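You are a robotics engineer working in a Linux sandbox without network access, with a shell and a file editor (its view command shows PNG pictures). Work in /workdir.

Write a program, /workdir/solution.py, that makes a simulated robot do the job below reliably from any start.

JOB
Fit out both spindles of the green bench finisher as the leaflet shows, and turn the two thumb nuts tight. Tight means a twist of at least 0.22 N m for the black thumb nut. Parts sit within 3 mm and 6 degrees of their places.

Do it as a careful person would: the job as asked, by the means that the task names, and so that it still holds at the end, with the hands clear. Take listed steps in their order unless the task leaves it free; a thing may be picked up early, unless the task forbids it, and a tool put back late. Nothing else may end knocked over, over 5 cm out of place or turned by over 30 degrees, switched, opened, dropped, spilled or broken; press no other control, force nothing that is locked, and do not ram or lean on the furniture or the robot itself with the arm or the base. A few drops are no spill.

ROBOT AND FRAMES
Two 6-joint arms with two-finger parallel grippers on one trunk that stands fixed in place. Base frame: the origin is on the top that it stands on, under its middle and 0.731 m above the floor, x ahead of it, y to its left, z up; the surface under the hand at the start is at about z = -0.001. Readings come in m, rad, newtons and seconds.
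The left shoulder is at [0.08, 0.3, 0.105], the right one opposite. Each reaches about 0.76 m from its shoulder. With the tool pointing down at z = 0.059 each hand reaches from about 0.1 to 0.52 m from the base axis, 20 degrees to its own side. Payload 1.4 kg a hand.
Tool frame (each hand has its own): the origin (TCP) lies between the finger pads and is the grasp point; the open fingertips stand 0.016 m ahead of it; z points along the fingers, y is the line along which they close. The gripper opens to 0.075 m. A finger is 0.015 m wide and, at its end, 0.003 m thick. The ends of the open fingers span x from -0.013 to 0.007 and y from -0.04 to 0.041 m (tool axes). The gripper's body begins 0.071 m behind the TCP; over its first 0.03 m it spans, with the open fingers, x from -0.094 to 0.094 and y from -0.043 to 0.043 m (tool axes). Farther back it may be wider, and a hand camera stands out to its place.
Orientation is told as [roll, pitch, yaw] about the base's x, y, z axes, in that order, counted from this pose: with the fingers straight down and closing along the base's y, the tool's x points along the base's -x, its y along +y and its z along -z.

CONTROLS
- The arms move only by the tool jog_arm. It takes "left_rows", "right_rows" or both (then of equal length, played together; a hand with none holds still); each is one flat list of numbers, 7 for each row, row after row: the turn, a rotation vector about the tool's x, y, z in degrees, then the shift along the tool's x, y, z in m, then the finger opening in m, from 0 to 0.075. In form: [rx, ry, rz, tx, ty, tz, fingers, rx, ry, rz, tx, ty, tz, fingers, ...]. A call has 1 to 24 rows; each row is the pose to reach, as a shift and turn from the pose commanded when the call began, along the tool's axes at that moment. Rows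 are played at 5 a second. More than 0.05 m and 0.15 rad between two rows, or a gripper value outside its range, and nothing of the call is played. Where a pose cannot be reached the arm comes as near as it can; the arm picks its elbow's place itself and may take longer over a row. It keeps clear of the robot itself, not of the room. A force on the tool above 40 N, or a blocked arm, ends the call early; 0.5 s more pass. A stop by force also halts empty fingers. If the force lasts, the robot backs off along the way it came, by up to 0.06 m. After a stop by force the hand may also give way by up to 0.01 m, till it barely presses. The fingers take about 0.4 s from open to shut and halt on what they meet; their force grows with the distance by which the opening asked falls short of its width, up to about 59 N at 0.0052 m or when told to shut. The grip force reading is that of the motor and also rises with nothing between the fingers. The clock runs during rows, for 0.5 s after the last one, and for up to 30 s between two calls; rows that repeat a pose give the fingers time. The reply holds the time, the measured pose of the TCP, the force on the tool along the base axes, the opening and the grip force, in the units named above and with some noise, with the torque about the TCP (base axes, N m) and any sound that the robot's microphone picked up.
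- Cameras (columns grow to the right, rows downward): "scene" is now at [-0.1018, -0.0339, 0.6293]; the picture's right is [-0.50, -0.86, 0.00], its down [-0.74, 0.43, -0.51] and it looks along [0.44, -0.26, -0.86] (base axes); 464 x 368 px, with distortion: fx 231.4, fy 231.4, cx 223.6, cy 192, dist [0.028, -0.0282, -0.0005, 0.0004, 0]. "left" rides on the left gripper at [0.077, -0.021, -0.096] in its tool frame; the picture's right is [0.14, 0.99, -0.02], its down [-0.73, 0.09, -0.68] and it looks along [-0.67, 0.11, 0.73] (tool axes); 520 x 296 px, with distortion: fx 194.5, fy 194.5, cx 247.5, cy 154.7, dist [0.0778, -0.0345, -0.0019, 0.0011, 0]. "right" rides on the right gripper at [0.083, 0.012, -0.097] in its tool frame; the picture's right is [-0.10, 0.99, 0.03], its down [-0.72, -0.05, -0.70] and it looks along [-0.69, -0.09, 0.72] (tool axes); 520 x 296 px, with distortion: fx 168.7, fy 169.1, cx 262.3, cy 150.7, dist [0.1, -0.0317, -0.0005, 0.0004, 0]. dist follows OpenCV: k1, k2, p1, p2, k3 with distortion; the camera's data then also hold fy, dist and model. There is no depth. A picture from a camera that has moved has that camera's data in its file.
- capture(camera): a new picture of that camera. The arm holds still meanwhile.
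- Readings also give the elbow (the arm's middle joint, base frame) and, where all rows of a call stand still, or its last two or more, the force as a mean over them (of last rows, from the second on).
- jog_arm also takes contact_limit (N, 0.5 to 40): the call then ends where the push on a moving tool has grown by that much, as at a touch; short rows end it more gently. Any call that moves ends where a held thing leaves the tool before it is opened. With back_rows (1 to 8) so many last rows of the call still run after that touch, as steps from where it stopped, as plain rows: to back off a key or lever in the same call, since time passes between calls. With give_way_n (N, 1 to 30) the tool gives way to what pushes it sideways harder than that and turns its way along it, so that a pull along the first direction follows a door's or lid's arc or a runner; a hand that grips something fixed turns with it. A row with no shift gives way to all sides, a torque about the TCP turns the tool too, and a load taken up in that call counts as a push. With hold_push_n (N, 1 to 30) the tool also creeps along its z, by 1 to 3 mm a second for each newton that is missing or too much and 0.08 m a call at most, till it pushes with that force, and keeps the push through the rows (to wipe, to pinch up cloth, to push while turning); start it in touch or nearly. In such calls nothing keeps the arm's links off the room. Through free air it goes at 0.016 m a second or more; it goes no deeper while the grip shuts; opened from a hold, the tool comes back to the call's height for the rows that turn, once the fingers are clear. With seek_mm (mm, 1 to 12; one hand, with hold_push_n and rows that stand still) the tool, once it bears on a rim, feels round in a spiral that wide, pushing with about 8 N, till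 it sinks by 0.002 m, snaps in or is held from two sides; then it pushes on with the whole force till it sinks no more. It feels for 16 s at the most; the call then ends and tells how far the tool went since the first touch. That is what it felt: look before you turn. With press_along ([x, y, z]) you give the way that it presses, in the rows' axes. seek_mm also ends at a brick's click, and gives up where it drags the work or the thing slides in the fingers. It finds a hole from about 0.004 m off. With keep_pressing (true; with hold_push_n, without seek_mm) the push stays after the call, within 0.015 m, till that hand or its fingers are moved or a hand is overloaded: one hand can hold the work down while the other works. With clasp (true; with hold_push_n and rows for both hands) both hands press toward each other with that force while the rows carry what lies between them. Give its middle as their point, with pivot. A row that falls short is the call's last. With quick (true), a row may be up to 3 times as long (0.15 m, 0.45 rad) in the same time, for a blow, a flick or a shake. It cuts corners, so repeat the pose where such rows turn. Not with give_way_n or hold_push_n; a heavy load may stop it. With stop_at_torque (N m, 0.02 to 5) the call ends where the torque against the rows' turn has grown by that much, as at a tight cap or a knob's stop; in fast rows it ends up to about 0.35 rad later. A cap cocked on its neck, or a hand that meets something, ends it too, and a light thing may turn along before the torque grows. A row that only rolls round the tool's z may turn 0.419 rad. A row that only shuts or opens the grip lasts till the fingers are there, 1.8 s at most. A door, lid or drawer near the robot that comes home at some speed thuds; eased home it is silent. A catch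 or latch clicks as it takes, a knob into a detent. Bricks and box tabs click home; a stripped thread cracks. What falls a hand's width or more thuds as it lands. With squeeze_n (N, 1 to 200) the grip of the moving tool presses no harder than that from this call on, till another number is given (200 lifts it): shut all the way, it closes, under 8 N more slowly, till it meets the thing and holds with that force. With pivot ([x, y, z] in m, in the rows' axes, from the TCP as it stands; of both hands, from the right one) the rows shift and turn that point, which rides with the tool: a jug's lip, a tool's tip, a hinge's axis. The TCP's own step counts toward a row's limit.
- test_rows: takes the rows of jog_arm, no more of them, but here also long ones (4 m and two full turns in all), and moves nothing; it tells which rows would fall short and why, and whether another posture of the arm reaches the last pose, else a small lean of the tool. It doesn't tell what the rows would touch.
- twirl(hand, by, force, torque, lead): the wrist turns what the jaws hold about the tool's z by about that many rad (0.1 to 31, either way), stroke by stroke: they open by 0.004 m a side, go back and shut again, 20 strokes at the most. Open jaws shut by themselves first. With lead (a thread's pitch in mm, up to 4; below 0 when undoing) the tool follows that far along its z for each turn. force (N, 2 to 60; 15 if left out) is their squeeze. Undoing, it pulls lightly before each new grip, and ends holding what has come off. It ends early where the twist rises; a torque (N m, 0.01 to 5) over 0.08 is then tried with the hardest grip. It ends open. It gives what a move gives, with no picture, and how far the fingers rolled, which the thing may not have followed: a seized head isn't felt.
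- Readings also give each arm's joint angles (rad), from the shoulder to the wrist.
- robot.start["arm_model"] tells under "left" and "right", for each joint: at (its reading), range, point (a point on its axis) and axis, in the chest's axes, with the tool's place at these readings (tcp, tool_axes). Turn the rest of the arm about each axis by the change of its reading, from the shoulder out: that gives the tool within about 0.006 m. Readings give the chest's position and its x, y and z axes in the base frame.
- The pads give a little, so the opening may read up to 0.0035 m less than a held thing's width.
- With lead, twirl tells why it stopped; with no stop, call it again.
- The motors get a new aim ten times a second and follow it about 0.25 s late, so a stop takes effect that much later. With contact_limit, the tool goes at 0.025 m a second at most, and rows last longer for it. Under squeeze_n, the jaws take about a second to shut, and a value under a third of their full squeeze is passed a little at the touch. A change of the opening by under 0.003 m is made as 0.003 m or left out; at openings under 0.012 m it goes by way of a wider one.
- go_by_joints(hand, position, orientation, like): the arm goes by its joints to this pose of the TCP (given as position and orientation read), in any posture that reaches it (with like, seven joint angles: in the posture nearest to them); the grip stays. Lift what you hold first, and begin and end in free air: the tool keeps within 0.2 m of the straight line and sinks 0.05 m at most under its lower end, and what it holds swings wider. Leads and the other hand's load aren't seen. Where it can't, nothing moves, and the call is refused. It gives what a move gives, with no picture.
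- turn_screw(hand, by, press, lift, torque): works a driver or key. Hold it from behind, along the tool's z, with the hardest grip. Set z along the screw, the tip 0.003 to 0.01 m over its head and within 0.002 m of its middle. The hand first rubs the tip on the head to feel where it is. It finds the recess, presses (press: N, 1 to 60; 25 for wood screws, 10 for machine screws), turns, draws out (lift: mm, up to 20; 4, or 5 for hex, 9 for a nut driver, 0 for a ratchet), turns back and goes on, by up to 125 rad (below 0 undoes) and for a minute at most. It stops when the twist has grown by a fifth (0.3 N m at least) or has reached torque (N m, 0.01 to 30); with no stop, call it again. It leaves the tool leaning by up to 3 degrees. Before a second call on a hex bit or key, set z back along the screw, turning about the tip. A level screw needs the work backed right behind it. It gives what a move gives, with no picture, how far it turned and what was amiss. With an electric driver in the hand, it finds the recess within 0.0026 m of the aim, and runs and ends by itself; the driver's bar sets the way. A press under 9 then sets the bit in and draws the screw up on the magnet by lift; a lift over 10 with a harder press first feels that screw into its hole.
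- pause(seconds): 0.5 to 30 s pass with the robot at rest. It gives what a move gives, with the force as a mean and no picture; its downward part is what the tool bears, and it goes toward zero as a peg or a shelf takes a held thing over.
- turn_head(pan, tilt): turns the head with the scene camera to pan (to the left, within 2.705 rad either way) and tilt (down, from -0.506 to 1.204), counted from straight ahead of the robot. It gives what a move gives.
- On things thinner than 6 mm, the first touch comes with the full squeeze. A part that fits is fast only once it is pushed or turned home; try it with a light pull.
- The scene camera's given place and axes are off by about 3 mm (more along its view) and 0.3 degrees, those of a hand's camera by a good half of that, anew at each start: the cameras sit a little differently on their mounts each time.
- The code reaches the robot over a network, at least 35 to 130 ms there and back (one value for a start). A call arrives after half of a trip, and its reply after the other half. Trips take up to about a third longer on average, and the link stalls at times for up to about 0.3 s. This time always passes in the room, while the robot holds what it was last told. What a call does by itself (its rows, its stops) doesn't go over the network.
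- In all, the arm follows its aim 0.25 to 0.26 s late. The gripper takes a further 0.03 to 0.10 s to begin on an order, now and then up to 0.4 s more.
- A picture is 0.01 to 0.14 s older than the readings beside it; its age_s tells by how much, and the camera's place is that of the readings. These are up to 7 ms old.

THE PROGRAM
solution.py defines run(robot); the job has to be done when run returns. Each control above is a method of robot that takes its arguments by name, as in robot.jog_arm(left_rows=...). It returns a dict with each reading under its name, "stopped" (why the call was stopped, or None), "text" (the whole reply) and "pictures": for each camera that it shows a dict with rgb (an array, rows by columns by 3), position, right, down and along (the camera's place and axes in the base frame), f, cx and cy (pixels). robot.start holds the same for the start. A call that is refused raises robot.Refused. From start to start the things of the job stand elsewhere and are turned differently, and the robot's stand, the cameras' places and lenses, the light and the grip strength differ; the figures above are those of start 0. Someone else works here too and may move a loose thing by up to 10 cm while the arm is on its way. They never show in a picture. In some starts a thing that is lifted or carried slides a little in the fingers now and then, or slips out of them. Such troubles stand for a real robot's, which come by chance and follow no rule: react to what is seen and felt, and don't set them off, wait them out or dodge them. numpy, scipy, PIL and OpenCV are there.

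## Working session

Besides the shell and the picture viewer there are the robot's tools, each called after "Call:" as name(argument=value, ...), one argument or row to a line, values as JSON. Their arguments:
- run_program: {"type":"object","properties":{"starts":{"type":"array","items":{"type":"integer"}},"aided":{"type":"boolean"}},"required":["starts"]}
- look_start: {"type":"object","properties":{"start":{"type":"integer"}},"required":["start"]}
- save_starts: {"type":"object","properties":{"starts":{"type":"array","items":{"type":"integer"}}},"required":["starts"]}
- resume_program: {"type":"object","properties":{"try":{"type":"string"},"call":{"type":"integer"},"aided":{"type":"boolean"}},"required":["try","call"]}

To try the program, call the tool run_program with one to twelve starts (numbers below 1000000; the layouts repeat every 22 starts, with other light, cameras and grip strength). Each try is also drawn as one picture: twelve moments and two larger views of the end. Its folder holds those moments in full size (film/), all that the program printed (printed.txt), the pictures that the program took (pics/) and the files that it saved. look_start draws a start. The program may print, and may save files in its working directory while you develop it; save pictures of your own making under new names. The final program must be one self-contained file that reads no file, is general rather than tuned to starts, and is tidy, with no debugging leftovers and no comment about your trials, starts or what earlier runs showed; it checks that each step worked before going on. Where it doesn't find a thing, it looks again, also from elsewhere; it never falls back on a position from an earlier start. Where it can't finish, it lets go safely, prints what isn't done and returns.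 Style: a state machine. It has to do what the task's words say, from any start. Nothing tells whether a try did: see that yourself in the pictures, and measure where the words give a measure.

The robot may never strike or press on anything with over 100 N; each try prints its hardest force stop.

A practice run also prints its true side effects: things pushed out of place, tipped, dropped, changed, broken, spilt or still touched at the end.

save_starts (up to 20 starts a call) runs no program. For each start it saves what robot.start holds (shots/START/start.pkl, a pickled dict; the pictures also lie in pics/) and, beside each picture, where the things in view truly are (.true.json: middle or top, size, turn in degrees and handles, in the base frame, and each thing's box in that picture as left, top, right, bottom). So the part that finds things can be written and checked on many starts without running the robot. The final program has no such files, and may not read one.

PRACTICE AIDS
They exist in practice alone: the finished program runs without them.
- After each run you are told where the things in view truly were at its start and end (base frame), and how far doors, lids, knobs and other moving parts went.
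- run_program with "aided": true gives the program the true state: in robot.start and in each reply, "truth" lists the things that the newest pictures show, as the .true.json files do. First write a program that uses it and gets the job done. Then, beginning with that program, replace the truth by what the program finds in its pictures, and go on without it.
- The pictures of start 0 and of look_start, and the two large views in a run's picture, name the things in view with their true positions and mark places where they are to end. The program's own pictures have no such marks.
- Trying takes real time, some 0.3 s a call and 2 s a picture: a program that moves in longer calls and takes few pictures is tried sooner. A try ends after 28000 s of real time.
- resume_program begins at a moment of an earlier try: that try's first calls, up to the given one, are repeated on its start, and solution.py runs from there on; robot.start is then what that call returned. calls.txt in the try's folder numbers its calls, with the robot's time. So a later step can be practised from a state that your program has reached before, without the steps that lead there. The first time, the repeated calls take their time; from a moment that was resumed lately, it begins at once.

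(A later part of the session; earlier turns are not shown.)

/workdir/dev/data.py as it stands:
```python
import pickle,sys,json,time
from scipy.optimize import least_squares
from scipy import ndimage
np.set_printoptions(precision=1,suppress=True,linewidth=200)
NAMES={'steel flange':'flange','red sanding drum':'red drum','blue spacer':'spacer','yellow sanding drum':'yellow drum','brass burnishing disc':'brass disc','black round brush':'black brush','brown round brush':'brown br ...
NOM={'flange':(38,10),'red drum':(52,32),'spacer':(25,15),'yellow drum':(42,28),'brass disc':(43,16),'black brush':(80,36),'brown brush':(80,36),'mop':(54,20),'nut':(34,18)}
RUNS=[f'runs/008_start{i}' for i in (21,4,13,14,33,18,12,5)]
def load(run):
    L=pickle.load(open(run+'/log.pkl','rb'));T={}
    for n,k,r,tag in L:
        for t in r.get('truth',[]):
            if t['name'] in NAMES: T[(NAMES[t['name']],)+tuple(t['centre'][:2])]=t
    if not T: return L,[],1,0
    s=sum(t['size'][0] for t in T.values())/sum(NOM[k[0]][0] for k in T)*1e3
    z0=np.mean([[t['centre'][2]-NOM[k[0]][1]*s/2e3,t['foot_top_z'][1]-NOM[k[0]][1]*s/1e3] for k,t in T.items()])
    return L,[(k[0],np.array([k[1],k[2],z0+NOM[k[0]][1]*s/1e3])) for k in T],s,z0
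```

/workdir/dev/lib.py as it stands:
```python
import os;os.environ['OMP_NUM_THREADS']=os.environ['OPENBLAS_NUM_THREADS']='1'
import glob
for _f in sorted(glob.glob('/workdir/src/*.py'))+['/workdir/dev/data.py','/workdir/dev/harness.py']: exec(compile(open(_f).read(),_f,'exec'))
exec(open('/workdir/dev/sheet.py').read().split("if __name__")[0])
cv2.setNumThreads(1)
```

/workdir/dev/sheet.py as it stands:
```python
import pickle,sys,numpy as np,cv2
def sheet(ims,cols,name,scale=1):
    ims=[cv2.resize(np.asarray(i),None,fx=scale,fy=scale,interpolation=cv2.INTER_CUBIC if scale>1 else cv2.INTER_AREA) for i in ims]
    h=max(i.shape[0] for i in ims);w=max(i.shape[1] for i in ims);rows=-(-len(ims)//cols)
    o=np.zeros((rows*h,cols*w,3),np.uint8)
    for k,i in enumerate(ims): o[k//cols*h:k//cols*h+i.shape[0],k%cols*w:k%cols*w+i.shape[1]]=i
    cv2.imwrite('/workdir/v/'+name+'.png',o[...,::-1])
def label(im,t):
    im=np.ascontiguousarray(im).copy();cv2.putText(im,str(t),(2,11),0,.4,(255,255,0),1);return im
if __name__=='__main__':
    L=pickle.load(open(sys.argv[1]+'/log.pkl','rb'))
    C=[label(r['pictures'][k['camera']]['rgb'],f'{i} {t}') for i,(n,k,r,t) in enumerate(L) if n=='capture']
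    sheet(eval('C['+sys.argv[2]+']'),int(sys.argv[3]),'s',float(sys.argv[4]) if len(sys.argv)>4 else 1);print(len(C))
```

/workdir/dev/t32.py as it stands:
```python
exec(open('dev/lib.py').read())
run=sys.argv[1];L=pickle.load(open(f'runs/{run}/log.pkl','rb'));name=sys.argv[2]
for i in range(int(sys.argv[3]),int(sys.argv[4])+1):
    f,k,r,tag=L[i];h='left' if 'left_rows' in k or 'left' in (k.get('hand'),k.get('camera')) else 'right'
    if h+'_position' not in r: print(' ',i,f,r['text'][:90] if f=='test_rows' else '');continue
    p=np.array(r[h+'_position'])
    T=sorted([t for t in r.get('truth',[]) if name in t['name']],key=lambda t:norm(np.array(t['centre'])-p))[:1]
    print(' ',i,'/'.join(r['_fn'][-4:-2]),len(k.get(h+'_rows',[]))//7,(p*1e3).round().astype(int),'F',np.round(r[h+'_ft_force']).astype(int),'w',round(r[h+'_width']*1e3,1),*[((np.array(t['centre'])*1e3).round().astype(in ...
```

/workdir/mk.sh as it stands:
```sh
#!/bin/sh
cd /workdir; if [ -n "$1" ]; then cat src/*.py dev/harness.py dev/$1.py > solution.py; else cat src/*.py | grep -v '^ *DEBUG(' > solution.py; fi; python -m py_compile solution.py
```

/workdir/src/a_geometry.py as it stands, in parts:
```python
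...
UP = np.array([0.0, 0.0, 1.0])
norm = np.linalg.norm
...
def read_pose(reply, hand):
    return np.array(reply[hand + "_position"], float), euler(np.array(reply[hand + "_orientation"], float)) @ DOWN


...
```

View /workdir/runs/029_start2209/film.png

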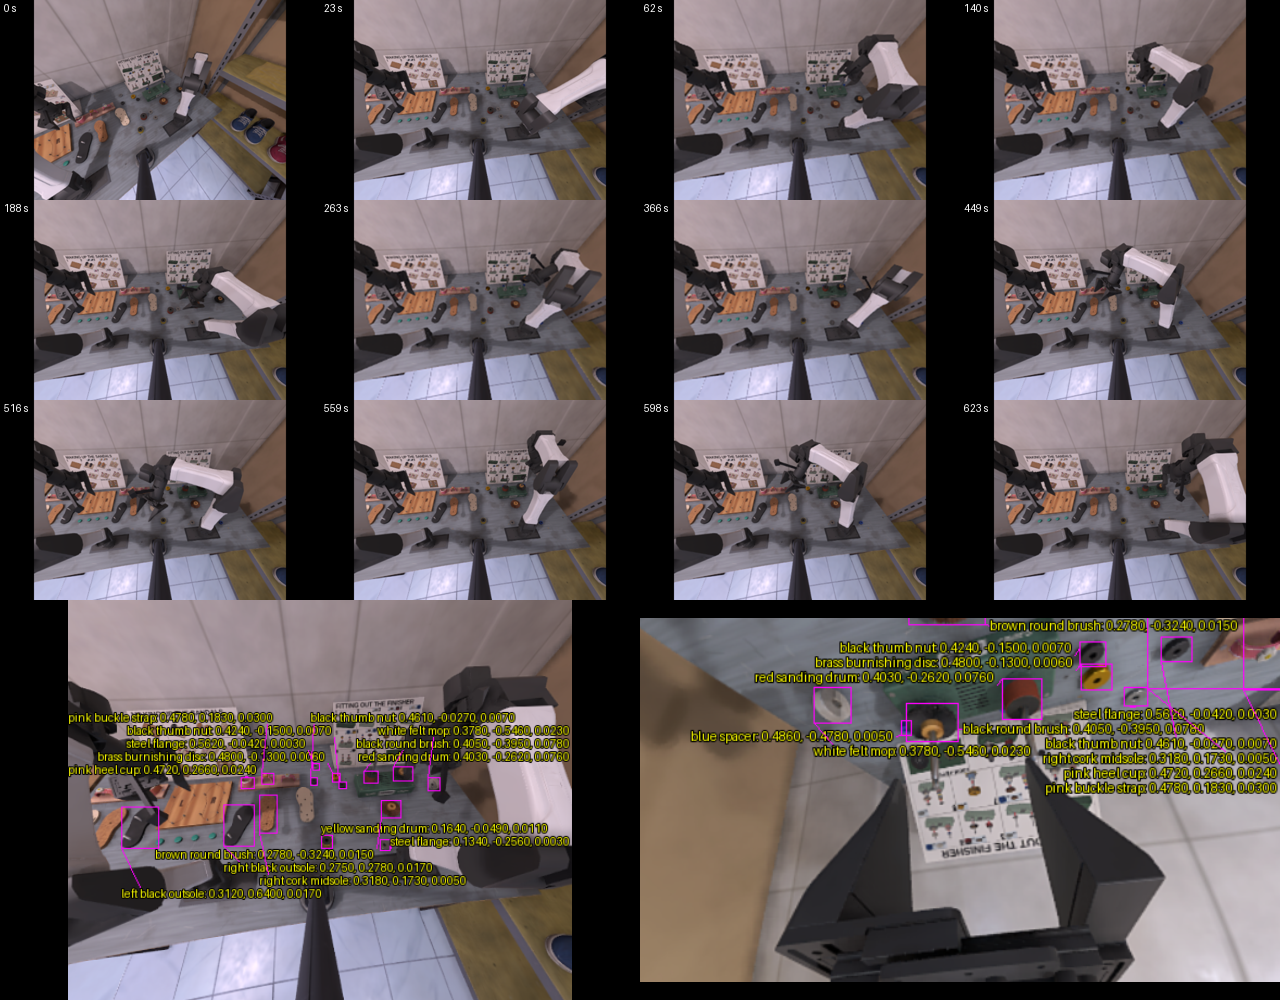

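```bash
cd /workdir && cp solution.py v/clean029.py; ls runs/029_start2206 runs/029_start2206/film; ls runs/029_start2206/pics | grep png | tail -75 | tr '\n' ' '; echo; ls runs/029_start2209/pics | grep png | tail -55 | tr '\n' ' '; grep -v -E "jog_arm$|capture$|test_rows$" runs/029_start2201/calls.txt | head -20;  grep -v -E "jog_arm$|capture$|test_rows$" runs/029_start2206/calls.txt | head -20; grep -v -E "jog_arm$|capture$|test_rows$" runs/029_start2209/calls.txt | head
```

```text
runs/029_start2206:
calls.txt
film
film.png
pics
printed.txt
solution.py

runs/029_start2206/film:
00_0s.png
01_172s.png
02_418s.png
03_960s.png
04_1475s.png
05_1564s.png
06_1608s.png
07_1734s.png
08_1805s.png
09_1858s.png
10_1873s.png
11_1899s.png
372_right.png 390_right.png 395_right.png 414_right.png 426_right.png 428_right.png 445_right.png 452_right.png 469_right.png 475_right.png 503_right.png 516_right.png 533_right.png 536_right.png 551_right.png 558_right.png 573_right.png 577_right.png 597_right.png 616_right.png 623_right.png 624_scene.png 631_right.png 646_right.png 655_right.png 661_right.png 681_right.png 699_right.png 708_right.png 710_right.png 711_scene.png 713_right.png 716_right.png 717_scene.png 720_right.png 722_right.png 723_scene.png 726_right.png 735_right.png 765_right.png 787_right.png 928_right.png 931_right.png 932_scene.png 934_right.png 938_right.png 939_scene.png 941_right.png 943_right.png 944_scene.png 946_right.png 949_right.png 950_scene.png 952_right.png 956_right.png 957_scene.png 959_right.png 961_right.png 962_scene.png 964_right.png 967_right.png 968_scene.png 970_right.png 973_right.png 974_scene.png 976_right.png 979_right.png 980_scene.png 982_right.png 985_right.png 986_scene.png 989_right.png 993_right.png 994_scene.png 996_right.png 
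289_right.png 293_right.png 294_scene.png 296_right.png 300_right.png 301_scene.png 303_right.png 305_right.png 306_scene.png 308_right.png 312_right.png 313_scene.png 315_right.png 318_right.png 319_scene.png 321_right.png 326_right.png 327_scene.png 330_right.png 332_right.png 333_scene.png 335_right.png 339_right.png 340_scene.png 342_right.png 345_right.png 346_scene.png 348_right.png 354_right.png 355_scene.png 358_right.png 360_right.png 361_scene.png 363_right.png 366_right.png 367_scene.png 369_right.png 371_right.png 372_scene.png 374_right.png 376_right.png 377_scene.png 379_right.png 383_right.png 384_scene.png 387_right.png 390_right.png 395_right.png 396_scene.png 398_right.png 401_right.png 402_scene.png 404_right.png 406_right.png 407_scene.png 5 14.1 s turn_head
7 18.6 s go_by_joints
284 475.8 s go_by_joints
429 702.5 s go_by_joints
458 772.9 s go_by_joints
504 845.0 s go_by_joints
685 1190.4 s go_by_joints
826 1500.7 s go_by_joints
5 12.4 s turn_head
11 27.2 s go_by_joints
50 125.1 s go_by_joints
443 710.8 s go_by_joints
563 892.4 s go_by_joints
856 1431.9 s go_by_joints
961 1629.2 s go_by_joints
973 1664.3 s go_by_joints
978 1672.8 s go_by_joints
981 1683.1 s go_by_joints
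989 1696.1 s go_by_joints
5 14.0 s turn_head
7 17.8 s turn_head
13 34.4 s go_by_joints
```

```bash
cd /workdir && ./mk.sh full
```

```text
(no output)
```

Call:
run_program(
  starts=[2201,2206,2209,2204],
  aided=true,
)

```text
start 2201: the program ran to its end; ended at 1573 s after 893 calls; force stops 0; side effects: none; picture: runs/030_start2201/film.png
truly, at the start (base frame, m): steel flange middle [0.277, -0.009, -0.005], turned -19.0 degrees; red sanding drum middle [0.281, -0.443, 0.006], turned 119.0 degrees; blue spacer middle [0.28, 0.107, -0.002], turned 28.0 degrees; yellow sanding drum middle [0.222, -0.092, 0.004], turned -156.0 degrees; blue spacer middle [0.271, -0.152, -0.002], turned -49.0 degrees; brass burnishing disc middle [0.48, -0.381, -0.002], turned 25.0 degrees; steel flange middle [0.543, 0.044, -0.005], turned -10.0 degrees; black round brush middle [0.409, -0.004, 0.008], turned -161.0 degrees; white felt mop middle [0.396, 0.122, 0.0], turned -50.0 degrees; blue spacer middle [0.143, 0.098, -0.002], turned -37.0 degrees; brown round brush middle [0.269, -0.345, 0.008], turned -83.0 degrees; steel flange middle [0.463, -0.27, -0.005], turned 132.0 degrees; black thumb nut middle [0.149, -0.287, -0.001], turned -4.0 degrees; black thumb nut middle [0.449, -0.079, -0.001], turned -122.0 degrees; pink buckle strap middle [0.424, 0.295, 0.019], turned 5.0 degrees; pink heel cup middle [0.413, 0.371, 0.014], turned 5.0 degrees
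truly, at the end (base frame, m): red sanding drum middle [0.381, -0.151, 0.07], turned 77.0 degrees; blue spacer middle [0.381, -0.15, 0.133], turned -124.0 degrees; yellow sanding drum middle [0.381, -0.151, 0.113], turned 166.0 degrees; blue spacer middle [0.393, -0.287, 0.115], turned -72.0 degrees; brass burnishing disc middle [0.381, -0.151, 0.148], turned -69.0 degrees; steel flange middle [0.381, -0.151, 0.16], turned -74.0 degrees; steel flange middle [0.392, -0.287, 0.161], turned 100.0 degrees; black round brush middle [0.392, -0.287, 0.072], turned -70.0 degrees; white felt mop middle [0.393, -0.287, 0.099], turned -108.0 degrees; blue spacer middle [0.381, -0.151, 0.093], turned 144.0 degrees; brown round brush middle [0.392, -0.287, 0.14], turned -53.0 degrees; black thumb nut middle [0.381, -0.151, 0.174], turned 23.0 degrees; black thumb nut middle [0.392, -0.287, 0.175], turned -23.0 degrees; right black outsole middle [0.257, 0.373, 0.009], turned 5.0 degrees; right cork midsole middle [0.265, 0.275, -0.002], turned 5.0 degrees; pink heel cup middle [0.413, 0.371, 0.014], turned 5.0 degrees
left; 0; None

start 2206: the program ran to its end; ended at 1585 s after 872 calls; force stops 0; side effects: none; picture: runs/030_start2206/film.png
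truly, at the start (base frame, m): steel flange middle [0.481, -0.026, 0.0], turned -97.0 degrees; red sanding drum middle [0.292, -0.13, 0.011], turned -115.0 degrees; blue spacer middle [0.514, 0.081, 0.003], turned -174.0 degrees; yellow sanding drum middle [0.363, -0.079, 0.009], turned 176.0 degrees; blue spacer middle [0.121, -0.012, 0.003], turned 8.0 degrees; brass burnishing disc middle [0.146, -0.316, 0.003], turned -19.0 degrees; steel flange middle [0.469, -0.112, 0.0], turned -50.0 degrees; steel flange middle [0.41, -0.04, 0.0], turned -102.0 degrees; black round brush middle [0.242, -0.224, 0.013], turned 61.0 degrees; white felt mop middle [0.127, -0.158, 0.005], turned 64.0 degrees; blue spacer middle [0.447, -0.45, 0.003], turned 131.0 degrees; brown round brush middle [0.087, -0.439, 0.013], turned -86.0 degrees; steel flange middle [0.47, -0.232, 0.0], turned 54.0 degrees; black thumb nut middle [0.329, 0.016, 0.004], turned -42.0 degrees; black thumb nut middle [0.174, -0.534, 0.004], turned -3.0 degrees; pink buckle strap middle [0.473, 0.265, 0.026], turned 0.0 degrees
truly, at the end (base frame, m): steel flange middle [0.391, -0.174, 0.057], turned -85.0 degrees; red sanding drum middle [0.391, -0.174, 0.077], turned -136.0 degrees; blue spacer middle [0.391, -0.174, 0.141], turned 104.0 degrees; yellow sanding drum middle [0.391, -0.175, 0.121], turned -147.0 degrees; blue spacer middle [0.392, -0.174, 0.1], turned 169.0 degrees; brass burnishing disc middle [0.391, -0.174, 0.156], turned -17.0 degrees; steel flange middle [0.392, -0.175, 0.169], turned 108.0 degrees; steel flange middle [0.392, -0.314, 0.057], turned 27.0 degrees; black round brush middle [0.391, -0.314, 0.079], turned 52.0 degrees; white felt mop middle [0.391, -0.314, 0.106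], turned -112.0 degrees; blue spacer middle [0.392, -0.314, 0.123], turned 147.0 degrees; brown round brush middle [0.391, -0.314, 0.148], turned 70.0 degrees; steel flange middle [0.391, -0.315, 0.17], turned -55.0 degrees; black thumb nut middle [0.391, -0.314, 0.183], turned -86.0 degrees; black thumb nut middle [0.392, -0.174, 0.183], turned 146.0 degrees; right black outsole middle [0.335, 0.369, 0.013], turned 18.0 degrees
left; 0; None

start 2209: the program ran to its end; ended at 1821 s after 1144 calls; force stops 0; side effects: none; picture: runs/030_start2209/film.png
truly, at the start (base frame, m): steel flange middle [0.189, -0.186, 0.003], turned -1.0 degrees; red sanding drum middle [0.243, -0.114, 0.013], turned -77.0 degrees; yellow sanding drum middle [0.164, -0.049, 0.011], turned -152.0 degrees; blue spacer middle [0.486, -0.478, 0.005], turned 72.0 degrees; brass burnishing disc middle [0.48, -0.13, 0.006], turned -95.0 degrees; steel flange middle [0.204, -0.456, 0.003], turned -111.0 degrees; steel flange middle [0.254, -0.18, 0.003], turned -151.0 degrees; black round brush middle [0.304, -0.536, 0.015], turned -70.0 degrees; white felt mop middle [0.613, -0.611, 0.008], turned 81.0 degrees; blue spacer middle [0.113, -0.458, 0.005], turned -124.0 degrees; brown round brush middle [0.278, -0.324, 0.015], turned -46.0 degrees; steel flange middle [0.562, -0.042, 0.003], turned -143.0 degrees; black thumb nut middle [0.424, -0.15, 0.007], turned -101.0 degrees; black thumb nut middle [0.461, -0.027, 0.007], turned 109.0 degrees; pink heel cup middle [0.472, 0.266, 0.024], turned 1.0 degrees; pink buckle strap middle [0.478, 0.183, 0.03], turned 1.0 degrees
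truly, at the end (base frame, m): red sanding drum middle [0.404, -0.262, 0.076], turned -84.0 degrees; blue spacer middle [0.404, -0.262, 0.137], turned 178.0 degrees; yellow sanding drum middle [0.403, -0.262, 0.118], turned 18.0 degrees; brass burnishing disc middle [0.404, -0.262, 0.152], turned -80.0 degrees; steel flange middle [0.404, -0.262, 0.164], turned 176.0 degrees; black round brush middle [0.405, -0.395, 0.078], turned -38.0 degrees; white felt mop middle [0.406, -0.395, 0.104], turned 54.0 degrees; brown round brush middle [0.405, -0.395, 0.143], turned -31.0 degrees; steel flange middle [0.405, -0.395, 0.165], turned -82.0 degrees; black thumb nut middle [0.404, -0.262, 0.177], turned -23.0 degrees; black thumb nut middle [0.405, -0.395, 0.177], turned 26.0 degrees; right black outsole middle [0.275, 0.278, 0.017], turned -18.0 degrees; right cork midsole middle [0.318, 0.173, 0.005], turned 1.0 degrees; pink heel cup middle [0.472, 0.266, 0.024], turned 1.0 degrees; pink buckle strap middle [0.478, 0.183, 0.03], turned 1.0 degrees; left black outsole middle [0.312, 0.64, 0.017], turned 1.0 degrees
left; 0; None; !47 pick: the flange is not in the fingers; !388 pick: the right arm was stopped in row 7 (right hand): the held thing left the tool; the command; !647 thread: the right arm was stopped in row 7 (right hand): the held thing left the tool; the command; !657 run_nut_down: the thumb nut is not between the fingers; !658 recover: row 9 steps farther than a row can; nothing moved

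start 2204: the program ran to its end; ended at 1433 s after 824 calls; force stops 0; side effects: none; picture: runs/030_start2204/film.png
truly, at the start (base frame, m): steel flange middle [0.181, -0.233, 0.002], turned -155.0 degrees; red sanding drum middle [0.384, -0.101, 0.013], turned 71.0 degrees; blue spacer middle [0.593, -0.027, 0.005], turned -51.0 degrees; yellow sanding drum middle [0.392, -0.011, 0.011], turned 73.0 degrees; blue spacer middle [0.294, -0.061, 0.005], turned -165.0 degrees; brass burnishing disc middle [0.523, -0.032, 0.005], turned -166.0 degrees; steel flange middle [0.474, -0.106, 0.002], turned -78.0 degrees; steel flange middle [0.284, -0.595, 0.002], turned 86.0 degrees; black round brush middle [0.438, -0.53, 0.014], turned 60.0 degrees; white felt mop middle [0.136, -0.56, 0.007], turned 48.0 degrees; blue spacer middle [0.63, -0.576, 0.005], turned 180.0 degrees; brown round brush middle [0.226, -0.344, 0.014], turned -71.0 degrees; steel flange middle [0.22, -0.459, 0.002], turned -115.0 degrees; black thumb nut middle [0.273, -0.166, 0.006], turned 96.0 degrees; black thumb nut middle [0.389, -0.61, 0.006], turned -160.0 degrees; pink heel cup middle [0.48, 0.296, 0.024], turned 1.0 degrees
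truly, at the end (base frame, m): red sanding drum middle [0.413, -0.234, 0.077], turned 51.0 degrees; blue spacer middle [0.416, -0.37, 0.121], turned 45.0 degrees; yellow sanding drum middle [0.414, -0.235, 0.119], turned -88.0 degrees; blue spacer middle [0.414, -0.235, 0.099], turned 160.0 degrees; brass burnishing disc middle [0.413, -0.234, 0.154], turned 63.0 degrees; steel flange middle [0.413, -0.235, 0.166], turned -79.0 degrees; black round brush middle [0.416, -0.37, 0.079], turned 83.0 degrees; white felt mop middle [0.415, -0.37, 0.105], turned 118.0 degrees; blue spacer middle [0.414, -0.234, 0.139], turned 126.0 degrees; brown round brush middle [0.416, -0.371, 0.145], turned -87.0 degrees; steel flange middle [0.415, -0.37, 0.167], turned 18.0 degrees; black thumb nut middle [0.414, -0.234, 0.179], turned -172.0 degrees; black thumb nut middle [0.416, -0.37, 0.18], turned 21.0 degrees; right black outsole middle [0.285, 0.305, 0.015], turned -5.0 degrees; right cork midsole middle [0.327, 0.199, 0.004], turned 1.0 degrees; pink heel cup middle [0.48, 0.296, 0.024], turned 1.0 degrees
left; 0; None
```

```bash
cd /workdir && python dev/t32.py 030_start2209 nut 636 664; ls runs/029_start2206/pics | grep png | sort -n | awk -F_ '$1>920' | grep -v scene | tr '\n' ' '; sed -n '935,1000p' runs/029_start2206/calls.txt | awk '{printf "%s:%s:%s ", $1,$2,substr($4,1,3)}'
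```

```text
  636 take_aim/nudge 2 [ 397 -263  211] F [ 3 -2  2] w 28.3 ([396, -260, 203], 46)  
  637 dip/follow 7 [ 399 -264  204] F [-6 -2  4] w 28.3 ([398, -260, 197], 48)  
  638 dip/follow 4 [ 397 -262  211] F [ 3 -3  1] w 28.3 ([396, -259, 203], 47)  
  639 take_aim/nudge 2 [ 396 -262  211] F [ 4 -3  0] w 28.3 ([396, -259, 203], 47)  
  640 take_aim/nudge 2 [ 396 -262  211] F [ 4 -2  0] w 28.3 ([396, -259, 203], 47)  
  641 take_aim/nudge 2 [ 395 -263  210] F [ 4 -1  1] w 28.3 ([395, -260, 202], 47)  
  642 dip/follow 6 [ 398 -264  204] F [-5 -2  4] w 28.2 ([397, -261, 197], 49)  
  643 dip/follow 4 [ 395 -262  211] F [ 4 -2  2] w 28.2 ([395, -259, 203], 48)  
  644 capture 
  645 take_aim/nudge 2 [ 400 -264  211] F [ 4 -2  2] w 28.2 ([399, -261, 203], 46)  
  646 take_aim/nudge 2 [ 401 -264  212] F [ 5 -3  4] w 28.2 ([401, -261, 204], 46)  
  647 dip/follow 7 [ 409 -265  191] F [0 1 0] w 19.5 ([412, -262, 194], 90) stopped in row 7 (right hand): the held thing left the tool; the comma 
  648 recover_at_spindle/recover 3 [ 409 -265  191] F [1 1 1] w 19.5 ([412, -262, 194], 90)  
  649 recover/let_go 3 [ 409 -266  191] F [ 0  0 -1] w 44.5 ([424, -150, 7], 0)  
  650 drive/recover_at_spindle 0 [ 409 -266  191] F [0 0 0] w 44.5 ([424, -150, 7], 0)  
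  651 back_out/follow 4 [ 404 -265  213] F [-5  1 -4] w 44.5 ([424, -150, 7], 0)  
  652 travel/follow 2 [ 401 -259  218] F [ 5 -2  3] w 44.5 ([424, -150, 7], 0)  
  653 capture 
  654 travel/follow 24 [ 390 -257  235] F [4 0 6] w 44.5 ([424, -150, 7], 0)  
  655 travel/follow 7 [ 401 -262  233] F [-3 -1 -4] w 44.5 ([424, -150, 7], 0)  
  656 run_nut_down/follow 15 [ 405 -264  193] F [-7  3 -5] w 44.5 ([424, -150, 7], 0)  
  657 run_nut_down/grip_nut 3 [ 405 -264  193] F [-6  2  1] w 8.5 ([424, -150, 7], 0)  
  658 drive/recover 3 [ 405 -263  193] F [ 0  0 -1] w 50.2 ([424, -150, 7], 0)  
  659 drive/search 3 [ 405 -263  193] F [1 0 0] w 75.0 ([424, -150, 7], 0)  
  660 capture 
  661 travel/follow 15 [ 410 -209  255] F [1 0 2] w 75.0 ([424, -150, 7], 0)  
  662 capture 
  663 capture 
  664 drive/search 3 [ 410 -209  256] F [0 0 4] w 75.0 ([424, -150, 7], 0)  
928_right.png 931_right.png 934_right.png 938_right.png 941_right.png 943_right.png 946_right.png 949_right.png 952_right.png 956_right.png 959_right.png 961_right.png 964_right.png 967_right.png 970_right.png 973_right.png 976_right.png 979_right.png 982_right.png 985_right.png 989_right.png 993_right.png 996_right.png 1000_right.png 1003_right.png 1006_right.png 1009_right.png 1011_right.png 1014_right.png 1017_right.png 1022_left.png 1024_left.png 1027_left.png 1029_left.png 1034_right.png 1043_left.png 1047_right.png 1050_right.png 1053_right.png 1055_right.png 1058_right.png 1060_right.png 1063_right.png 1066_right.png 1069_right.png 1072_right.png 1076_right.png 1078_right.png 1081_right.png 1085_right.png 1088_right.png 1091_right.png 1094_right.png 1097_right.png 1100_right.png 1103_right.png 1106_right.png 1110_right.png 1113_right.png 1116_right.png 1119_right.png 1122_right.png 1125_right.png 1128_right.png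 1131_right.png 1133_right.png 1136_right.png 1140_right.png 1143_right.png 1145_right.png 1148_right.png 1150_right.png 1153_right.png 1155_right.png 1158_right.png 1161_right.png 935:1574.1:cap 936:1576.1:jog 937:1576.2:cap 938:1582.3:jog 939:1587.6:jog 940:1590.4:jog 941:1590.4:cap 942:1591.1:cap 943:1593.2:jog 944:1593.2:cap 945:1599.3:jog 946:1600.3:jog 947:1600.3:cap 948:1600.7:cap 949:1602.7:jog 950:1602.7:cap 951:1607.6:jog 952:1607.6:cap 953:1608.2:cap 954:1610.3:jog 955:1610.3:cap 956:1616.5:jog 957:1620.4:jog 958:1620.4:cap 959:1620.9:cap 960:1628.5:jog 961:1629.2:go_ 962:1633.4:jog 963:1633.5:cap 964:1638.7:jog 965:1638.7:cap 966:1645.0:jog 967:1647.5:jog 968:1647.5:cap 969:1651.0:jog 970:1651.0:cap 971:1659.8:jog 972:1663.6:jog 973:1664.3:go_ 974:1669.4:jog 975:1669.5:cap 976:1671.2:jog 977:1672.0:jog 978:1672.8:go_ 979:1674.3:jog 980:1682.3:jog 981:1683.1:go_ 982:1683.2:tes 983:1687.9:jog 984:1688.0:cap 985:1688.4:tes 986:1693.1:jog 987:1694.6:jog 988:1694.7:cap 989:1696.1:go_ 990:1700.9:jog 991:1701.0:cap 992:1701.6:cap 993:1703.7:jog 994:1703.7:cap 995:1706.0:jog 996:1706.0:cap 997:1706.7:cap 998:1708.7:jog 999:1708.8:cap 1000:1711.4:jog 
```

```bash
cd /workdir && awk '/plan thumb nut/{f=1} f' runs/030_start2209/out.txt | cut -c1-170 | grep -v stroke | head -48; python dev/t32.py 030_start2209 nut 560 590
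```

```text
@ 596 plan thumb nut [462.7 -26.7] right -0.38 18.3
  spot 0.91 [ 0.   0.1 -0. ]
  grip 28.6 31.49 [-2.6  0.9 -2.6]
  load 0.48 [0.6 0.  1.2] [3.4 1.7 2.3]
   try [0. 0. 0.] [-0.2 -0.5  0. ] [-0.8  1.5 -0.8] 35.91 ([397, -257, 197], 46, 49.0)
   try [ 0.6  0.4 -0.8] [0.4 0.7 0. ] [ 1.   0.2 -1. ] 42.42 ([399, -258, 197], 47, 50.0)
   try [-1.2 -0.2 -0.9] [-2.6 -0.5  0. ] [-1.5  0.3 -1.1] 42.63 ([397, -259, 197], 48, 50.0)
   try [ 0.6 -1.4 -1. ] [ 0.6 -1.9  0. ] [ 0.4 -1.1 -1.1] 43.33 ([398, -260, 197], 48, 49.0)
   try [-1.2 -1.4 -1.1] [-1.4 -1.5  0. ] [-1.4 -1.7 -0.7] 46.75 ([397, -261, 197], 49, 50.0)
  load 0.42 [3.4 1.7 2.3] [ 5.1 -3.2  1.1]
TROUBLE 647 Trouble in thread: the right arm was stopped in row 7 (right hand): the held thing left the tool; the commanded pose is now the measured one
   on 0.49 0.0 [4.9 2.8 0. ]
@ 653 TROUBLE 657 Trouble in run_nut_down: the thumb nut is not between the fingers
TROUBLE 658 Trouble in recover: row 9 steps farther than a row can; nothing moved
@ 658 @ 663 @ 669 @ 675 plan thumb nut [ 426.4 -149.9] right -0.38 22.0
  spot 0.77 [ 0.6 -0.6  0. ]
  grip 29.8 31.49 [-1.2 -0.2 -1.3]
  load 0.61 [ 2.7 -0.   3.4] [ 3.1 -2.9  3.6]
   try [3.3 1.9 0. ] [3.3 2.1 0. ] [ 4.4  2.1 -1.4] 42.16 ([408, -259, 192], 2, -11.0)
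   try [ 2.9  1.1 -1.4] [2.2 1.2 0. ] [ 3.1  2.  -1.6] 42.87 ([406, -259, 192], 3, -11.0)
   try [ 3.9  0.7 -1.5] [3.4 0.5 0. ] [ 3.9  3.7 -1.3] 40.5 ([408, -259, 192], 3, -12.0)
   try [ 2.1  3.1 -1.4] [1.6 2.8 0. ] [ 2.3  4.3 -0.9] 42.59 ([405, -259, 192], 3, -12.0)
   try [ 4.7  0.9 -1.3] [4.7 0.6 0. ] [ 6.3  3.5 -1.5] 40.57 ([410, -259, 192], 2, -12.0)
  load 0.58 [ 3.1 -2.9  3.6] [ 1.6 -3.7  5.2]
   try [ 2.3  0.1 -1.4] [1.  0.3 0. ] [ 1.6  0.7 -3.5] 40.44 ([406, -262, 192], 3, -12.0)
   try [ 5.1  2.1 -1.5] [4.8 2.2 0. ] [ 5.2  2.3 -3.3] 39.29 ([409, -260, 192], 2, -12.0)
   try [ 2.7  3.1 -1.5] [3.1 3.  0. ] [ 0.9  4.  -3.1] 40.17 ([405, -259, 192], 4, -12.0)
   try [ 3.1 -0.3 -3.1] [3.2 0.1 0. ] [ 4.6  0.6 -3.6] 40.79 ([409, -261, 192], 3, -12.0)
   try [ 1.1  2.1 -3.3] [0.9 1.7 0. ] [ 0.5  3.5 -3.1] 42.38 ([405, -260, 192], 4, -13.0)
  load 0.61 [ 1.6 -3.7  5.2] [ 1.9 -2.4  5.2]
   try [ 2.5 -0.9 -3.3] [ 3.5 -1.4  0. ] [ 3.9 -1.3 -3.6] 47.08 ([407, -264, 192], 3, -13.0)
   try [ 4.5  4.3 -3.3] [4.3 4.1 0. ] [ 3.6  5.4 -2.9] 43.75 ([407, -258, 192], 4, -13.0)
   try [ 6.1  1.1 -3.1] [5.8 0.9 0. ] [ 6.6  0.8 -3.6] 44.76 ([410, -261, 192], 3, -13.0)
   try [ 2.3  2.7 -3.6] [2.3 2.4 0. ] [ 1.9  4.  -3.1] 43.19 ([405, -259, 192], 4, -13.0)
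   try [ 2.1 -0.7 -3.1] [ 1.8 -0.5  0. ] [ 1.7 -0.9 -3.5] 48.18 ([405, -263, 192], 4, -13.0)
  load 0.57 [ 1.9 -2.4  5.2] [ 2.6 -2.2  5.5]
   try [ 5.3 -0.7 -3.5] [ 5.6 -0.8  0. ] [ 5.3  0.7 -3.7] 44.76 ([408, -262, 192], 3, -13.0)
   try [ 3.3  1.3 -3.5] [3.1 1.4 0. ] [ 2.5  2.8 -3.3] 46.38 ([406, -261, 192], 4, -13.0)
   try [-0.1  1.7 -3.5] [-0.7  1.   0. ] [-0.9  2.5 -3. ] 49.19 ([402, -260, 193], 5, -13.0)
   try [ 5.3  3.9 -3.3] [5.  3.9 0. ] [ 5.1  4.3 -3.6] 45.8 ([408, -259, 192], 4, -13.0)
   try [ 6.7  2.3 -3.5] [7.  2.4 0. ] [ 7.   2.7 -3.7] 46.44 ([410, -260, 192], 3, -13.0)
  load 0.63 [ 2.6 -2.2  5.5] [ 1.8 -3.7  5.2]
   try [ 0.7  1.9 -3.6] [0.5 1.8 0. ] [ 0.1  1.4 -4.1] 47.32 ([405, -261, 191], 4, -13.0)
   try [ 2.1  5.7 -3.6] [1.2 5.7 0. ] [ 2.4  6.8 -3.1] 44.21 ([407, -256, 192], 5, -13.0)
   try [ 3.1  0.1 -3.6] [2.9 0.4 0. ] [ 3.6  0.6 -3.8] 47.31 ([408, -262, 192], 4, -13.0)
   try [ 0.1 -0.7 -3.7] [-0.2 -0.5  0. ] [ 0.3 -0.7 -9. ] 28.73 ([404, -262, 186], 5, -13.0)
   sideways [-0.1  1.1  1.6]
   on 0.73 0.0 [ 1.6 -0.2  0. ]
  560 travel/follow 24 [ 339 -133   80] F [-2 -5 -2] w 74.6 ([424, -150, 7], 0)  
  561 travel/follow 5 [ 339 -118   82] F [-3 -4 -2] w 74.6 ([424, -150, 7], 0)  
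  562 capture 
  563 test_rows every row is in reach
  564 pick/follow 6 [ 338 -124   32] F [-1  2  3] w 47.7 ([424, -150, 7], 0)  
  565 test_rows every row is in reach
  566 settle/nudge 2 [ 338 -123   32] F [1 4 0] w 47.7 ([424, -150, 7], 0)  
  567 test_rows every row is in reach
  568 settle/nudge 2 [ 338 -123   32] F [1 5 0] w 47.7 ([424, -150, 7], 0)  
  569 test_rows every row is in reach
  570 settle/nudge 2 [ 338 -123   33] F [-1  1 -4] w 47.7 ([424, -150, 7], 0)  
  571 test_rows every row is in reach
  572 pick/follow 6 [ 336 -126   15] F [-3  0  8] w 47.5 ([424, -150, 7], 0)  
  573 test_rows every row is in reach
  574 settle/nudge 2 [ 336 -126   15] F [-4  2 10] w 47.4 ([424, -150, 7], 0)  
  575 test_rows every row is in reach
  576 settle/nudge 2 [ 336 -125   15] F [-6  1 12] w 47.4 ([424, -150, 7], 0)  
  577 test_rows every row is in reach
  578 drive/pick 3 [ 339 -123   15] F [-4  1  5] w 34.1 ([424, -150, 7], 0)  
  579 test_rows every row is in reach
  580 back_out/follow 7 [ 337 -123   82] F [ 0  0 -4] w 33.9 ([424, -150, 7], 0)  
  581 travel/follow 24 [ 290 -262  179] F [ 1  2 -3] w 33.9 ([424, -150, 7], 0)  
  582 travel/follow 24 [ 403 -396  212] F [-4  4 -4] w 33.9 ([424, -150, 7], 0)  
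  583 travel/follow 1 [ 404 -396  213] F [-4  4 -4] w 33.9 ([424, -150, 7], 0)  
  584 capture 
  585 settle/nudge 2 [ 404 -397  214] F [-3  2 -3] w 33.9 ([424, -150, 7], 0)  
  586 take_aim/nudge 2 [ 403 -398  214] F [-4  4 -5] w 33.9 ([424, -150, 7], 0)  
  587 take_aim/nudge 2 [ 403 -398  214] F [-4  3 -4] w 33.9 ([424, -150, 7], 0)  
  588 take_aim/nudge 2 [ 403 -398  214] F [-4  3 -4] w 33.9 ([424, -150, 7], 0)  
  589 take_aim/nudge 2 [ 402 -398  214] F [-4  3 -5] w 33.9 ([424, -150, 7], 0)  
  590 dip/follow 6 [ 405 -400  198] F [-4  4 -4] w 33.9 ([424, -150, 7], 0)  
```

```bash
cd /workdir && python dev/t32.py 030_start2209 nut 598 618 | grep -v test_rows; cat > dev/t40.py <<'EOF'
# every grip: how the held part moved in the hand (tilt relative to the grip, drop height)
exec(open('dev/lib.py').read())
import glob
n=0
for d in sorted(sum([glob.glob(f'runs/{n}_start*') for n in sys.argv[1:]],[])):
    try: L=pickle.load(open(d+'/log.pkl','rb'))
    except Exception: continue
    held=None;msgs=[]
    for i,(f,k,r,tag) in enumerate(L):
        if f!='jog_arm' or 'truth' not in r: continue
        h='left' if 'left_rows' in k else 'right';p,T=read_pose(r,h)
        if tag=='pick' and 'squeeze_n' in k:
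            C=[t for t in r['truth'] if norm(np.array(t['centre'])-p)<.035 and t['size'][0]<.1]
            if not C: held=None;continue
            t=min(C,key=lambda t:norm(np.array(t['centre'])-p));held=(t['name'],(np.array(t['centre'])-p)@T,UP@T,r[h+'_width'],i,r['clock']);n+=1;told=False;continue
        if held is None: continue
        if 'let_go' in r['_fn']: held=None;continue
        if r[h+'_width']<held[3]-.005 or r['stopped']:
            # where does it end
            end=None
            for j in range(i,min(i+25,len(L))):
                C=[t for t in L[j][2].get('truth',[]) if t['name']==held[0] and norm(np.array(t['centre'][:2])-p[:2])<.12]
                if C and j>i+3: t=min(C,key=lambda t:norm(np.array(t['centre'])-p));end=((np.array(t['centre'])-p*[1,1,0])*1e3).round().astype(int).tolist(),t['tilt'];break
            msgs.append(f"DROP {i} {tag} {held[0][:12]} z{p[2]*1e3:.0f} dt{r['clock']-held[5]:.1f} {end}");held=None;continue
        C=[t for t in r['truth'] if t['name']==held[0] and norm(np.array(t['centre'])-p)<.06]
        if C and not told and tag in('pick','carry','set_down'):
            t=min(C,key=lambda t:norm(np.array(t['centre'])-p));sl=((np.array(t['centre'])-p)@T-held[1])*1e3
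            tilt=t['tilt']-np.degrees(np.arccos(np.clip((T@held[2])[2],-1,1)))
            if abs(tilt)>9: msgs.append(f"tilt {i} {tag} {held[0][:12]} {tilt:.0f} {sl.round()}");told=True
    if msgs: print(d[5:],'; '.join(msgs))
print(n)
EOF
python dev/t40.py 019 020 021 022 023 024 025 026 030
```

```text
  598 capture 
  599 pick/follow 6 [457 -28  45] F [2 1 3] w 44.2 ([461, -27, 7], 0)  
  600 settle/nudge 2 [457 -28  45] F [-8 -2 -2] w 44.2 ([461, -27, 7], 0)  
  601 settle/nudge 2 [457 -28  45] F [-8 -2 -2] w 44.2 ([461, -27, 7], 0)  
  602 settle/nudge 2 [459 -28  47] F [-7 -1 -2] w 44.2 ([461, -27, 7], 0)  
  603 pick/follow 6 [461 -25  26] F [0 0 3] w 44.2 ([466, -23, 11], 46)  
  604 settle/nudge 2 [458 -26  20] F [0 0 1] w 44.2 ([471, -19, 14], 90)  
  605 drive/pick 3 [456 -28  18] F [-3 -2  1] w 28.6 ([454, -25, 11], 43)  
  606 back_out/follow 7 [458 -28  82] F [-7 -2 -2] w 28.6 ([455, -25, 74], 43)  
  607 travel/follow 20 [ 400 -258  216] F [ 5 -1  4] w 28.6 ([399, -254, 207], 43)  
  608 capture 
  609 settle/nudge 2 [ 398 -261  209] F [ 5 -1  3] w 28.6 ([397, -256, 201], 43)  
  610 settle/nudge 2 [ 398 -261  211] F [3 0 0] w 28.6 ([397, -256, 202], 43)  
  611 take_aim/nudge 2 [ 398 -262  211] F [3 0 0] w 28.6 ([397, -257, 202], 43)  
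  612 take_aim/nudge 2 [ 398 -262  211] F [ 1  0 -2] w 28.6 ([397, -257, 202], 43)  
  613 take_aim/nudge 2 [ 397 -262  211] F [ 1  2 -2] w 28.6 ([396, -257, 202], 43)  
  614 take_aim/nudge 2 [ 397 -262  211] F [ 2  0 -1] w 28.6 ([396, -257, 202], 43)  
  615 take_aim/nudge 2 [ 397 -262  211] F [ 2  1 -2] w 28.6 ([396, -257, 202], 43)  
  616 take_aim/nudge 2 [ 396 -262  211] F [ 2  1 -2] w 28.6 ([396, -257, 202], 43)  
  617 dip/follow 6 [ 398 -261  204] F [-6  1  2] w 28.5 ([397, -257, 197], 46)  
  618 dip/follow 4 [ 396 -260  212] F [ 3 -1  0] w 28.5 ([395, -256, 204], 45)  
023_start17 DROP 82 set_down steel flange z22 dt7.4 ([-3, -7, -2], 0)
023_start4 DROP 342 set_down blue spacer z70 dt8.0 ([-11, -50, 5], 0)
023_start8 tilt 121 carry black round  -10 [-18.  28.   6.]; tilt 147 carry red sanding  -9 [ 7.  8. 12.]; tilt 251 carry yellow sandi -12 [41. -1.  1.]; tilt 289 carry brown round  -9 [-9. -2. 19.]; tilt 332 carry blue spacer -10 [-0. 19. -1.]
025_start24 DROP 427 pick steel flange z86 dt2.6 ([4, 6, 4], 0); DROP 451 pick steel flange z85 dt3.0 ([2, 7, 4], 0)
025_start28 DROP 93 pick steel flange z80 dt2.8 ([11, -5, 0], 0); DROP 109 pick steel flange z78 dt2.5 ([5, 2, 0], 0)
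026_start1016 DROP 134 set_down black round  z93 dt4.7 ([30, -7, 19], 19)
026_start1018 DROP 76 pick steel flange z85 dt2.1 ([5, -1, 0], 0); DROP 106 pick steel flange z86 dt2.7 ([1, -15, 0], 0)
030_start2209 DROP 388 pick brown round  z113 dt2.5 ([15, -14, 15], 0); tilt 606 pick black thumb  43 [ 0. -1.  1.]; DROP 647 thread black thumb  z191 dt52.3 ([15, 115, 7], 0); tilt 975 pick black thumb  179 [ 0.  0. -0.]; tilt 990 pick black thumb  180 [-0.  1.  1.]
693
```

```bash
cd /workdir && cat dev/sheet.py | head -30; ls runs/029_start2209/pics | grep png | sort -n | awk -F_ '$1>240 && $1<310' | tr '\n' ' '
```

```text
import pickle,sys,numpy as np,cv2
def sheet(ims,cols,name,scale=1):
    ims=[cv2.resize(np.asarray(i),None,fx=scale,fy=scale,interpolation=cv2.INTER_CUBIC if scale>1 else cv2.INTER_AREA) for i in ims]
    h=max(i.shape[0] for i in ims);w=max(i.shape[1] for i in ims);rows=-(-len(ims)//cols)
    o=np.zeros((rows*h,cols*w,3),np.uint8)
    for k,i in enumerate(ims): o[k//cols*h:k//cols*h+i.shape[0],k%cols*w:k%cols*w+i.shape[1]]=i
    cv2.imwrite('/workdir/v/'+name+'.png',o[...,::-1])
def label(im,t):
    im=np.ascontiguousarray(im).copy();cv2.putText(im,str(t),(2,11),0,.4,(255,255,0),1);return im
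if __name__=='__main__':
    L=pickle.load(open(sys.argv[1]+'/log.pkl','rb'))
    C=[label(r['pictures'][k['camera']]['rgb'],f'{i} {t}') for i,(n,k,r,t) in enumerate(L) if n=='capture']
    sheet(eval('C['+sys.argv[2]+']'),int(sys.argv[3]),'s',float(sys.argv[4]) if len(sys.argv)>4 else 1);print(len(C))
242_right.png 268_right.png 281_right.png 286_right.png 287_scene.png 289_right.png 293_right.png 294_scene.png 296_right.png 300_right.png 301_scene.png 303_right.png 305_right.png 306_scene.png 308_right.png 
```

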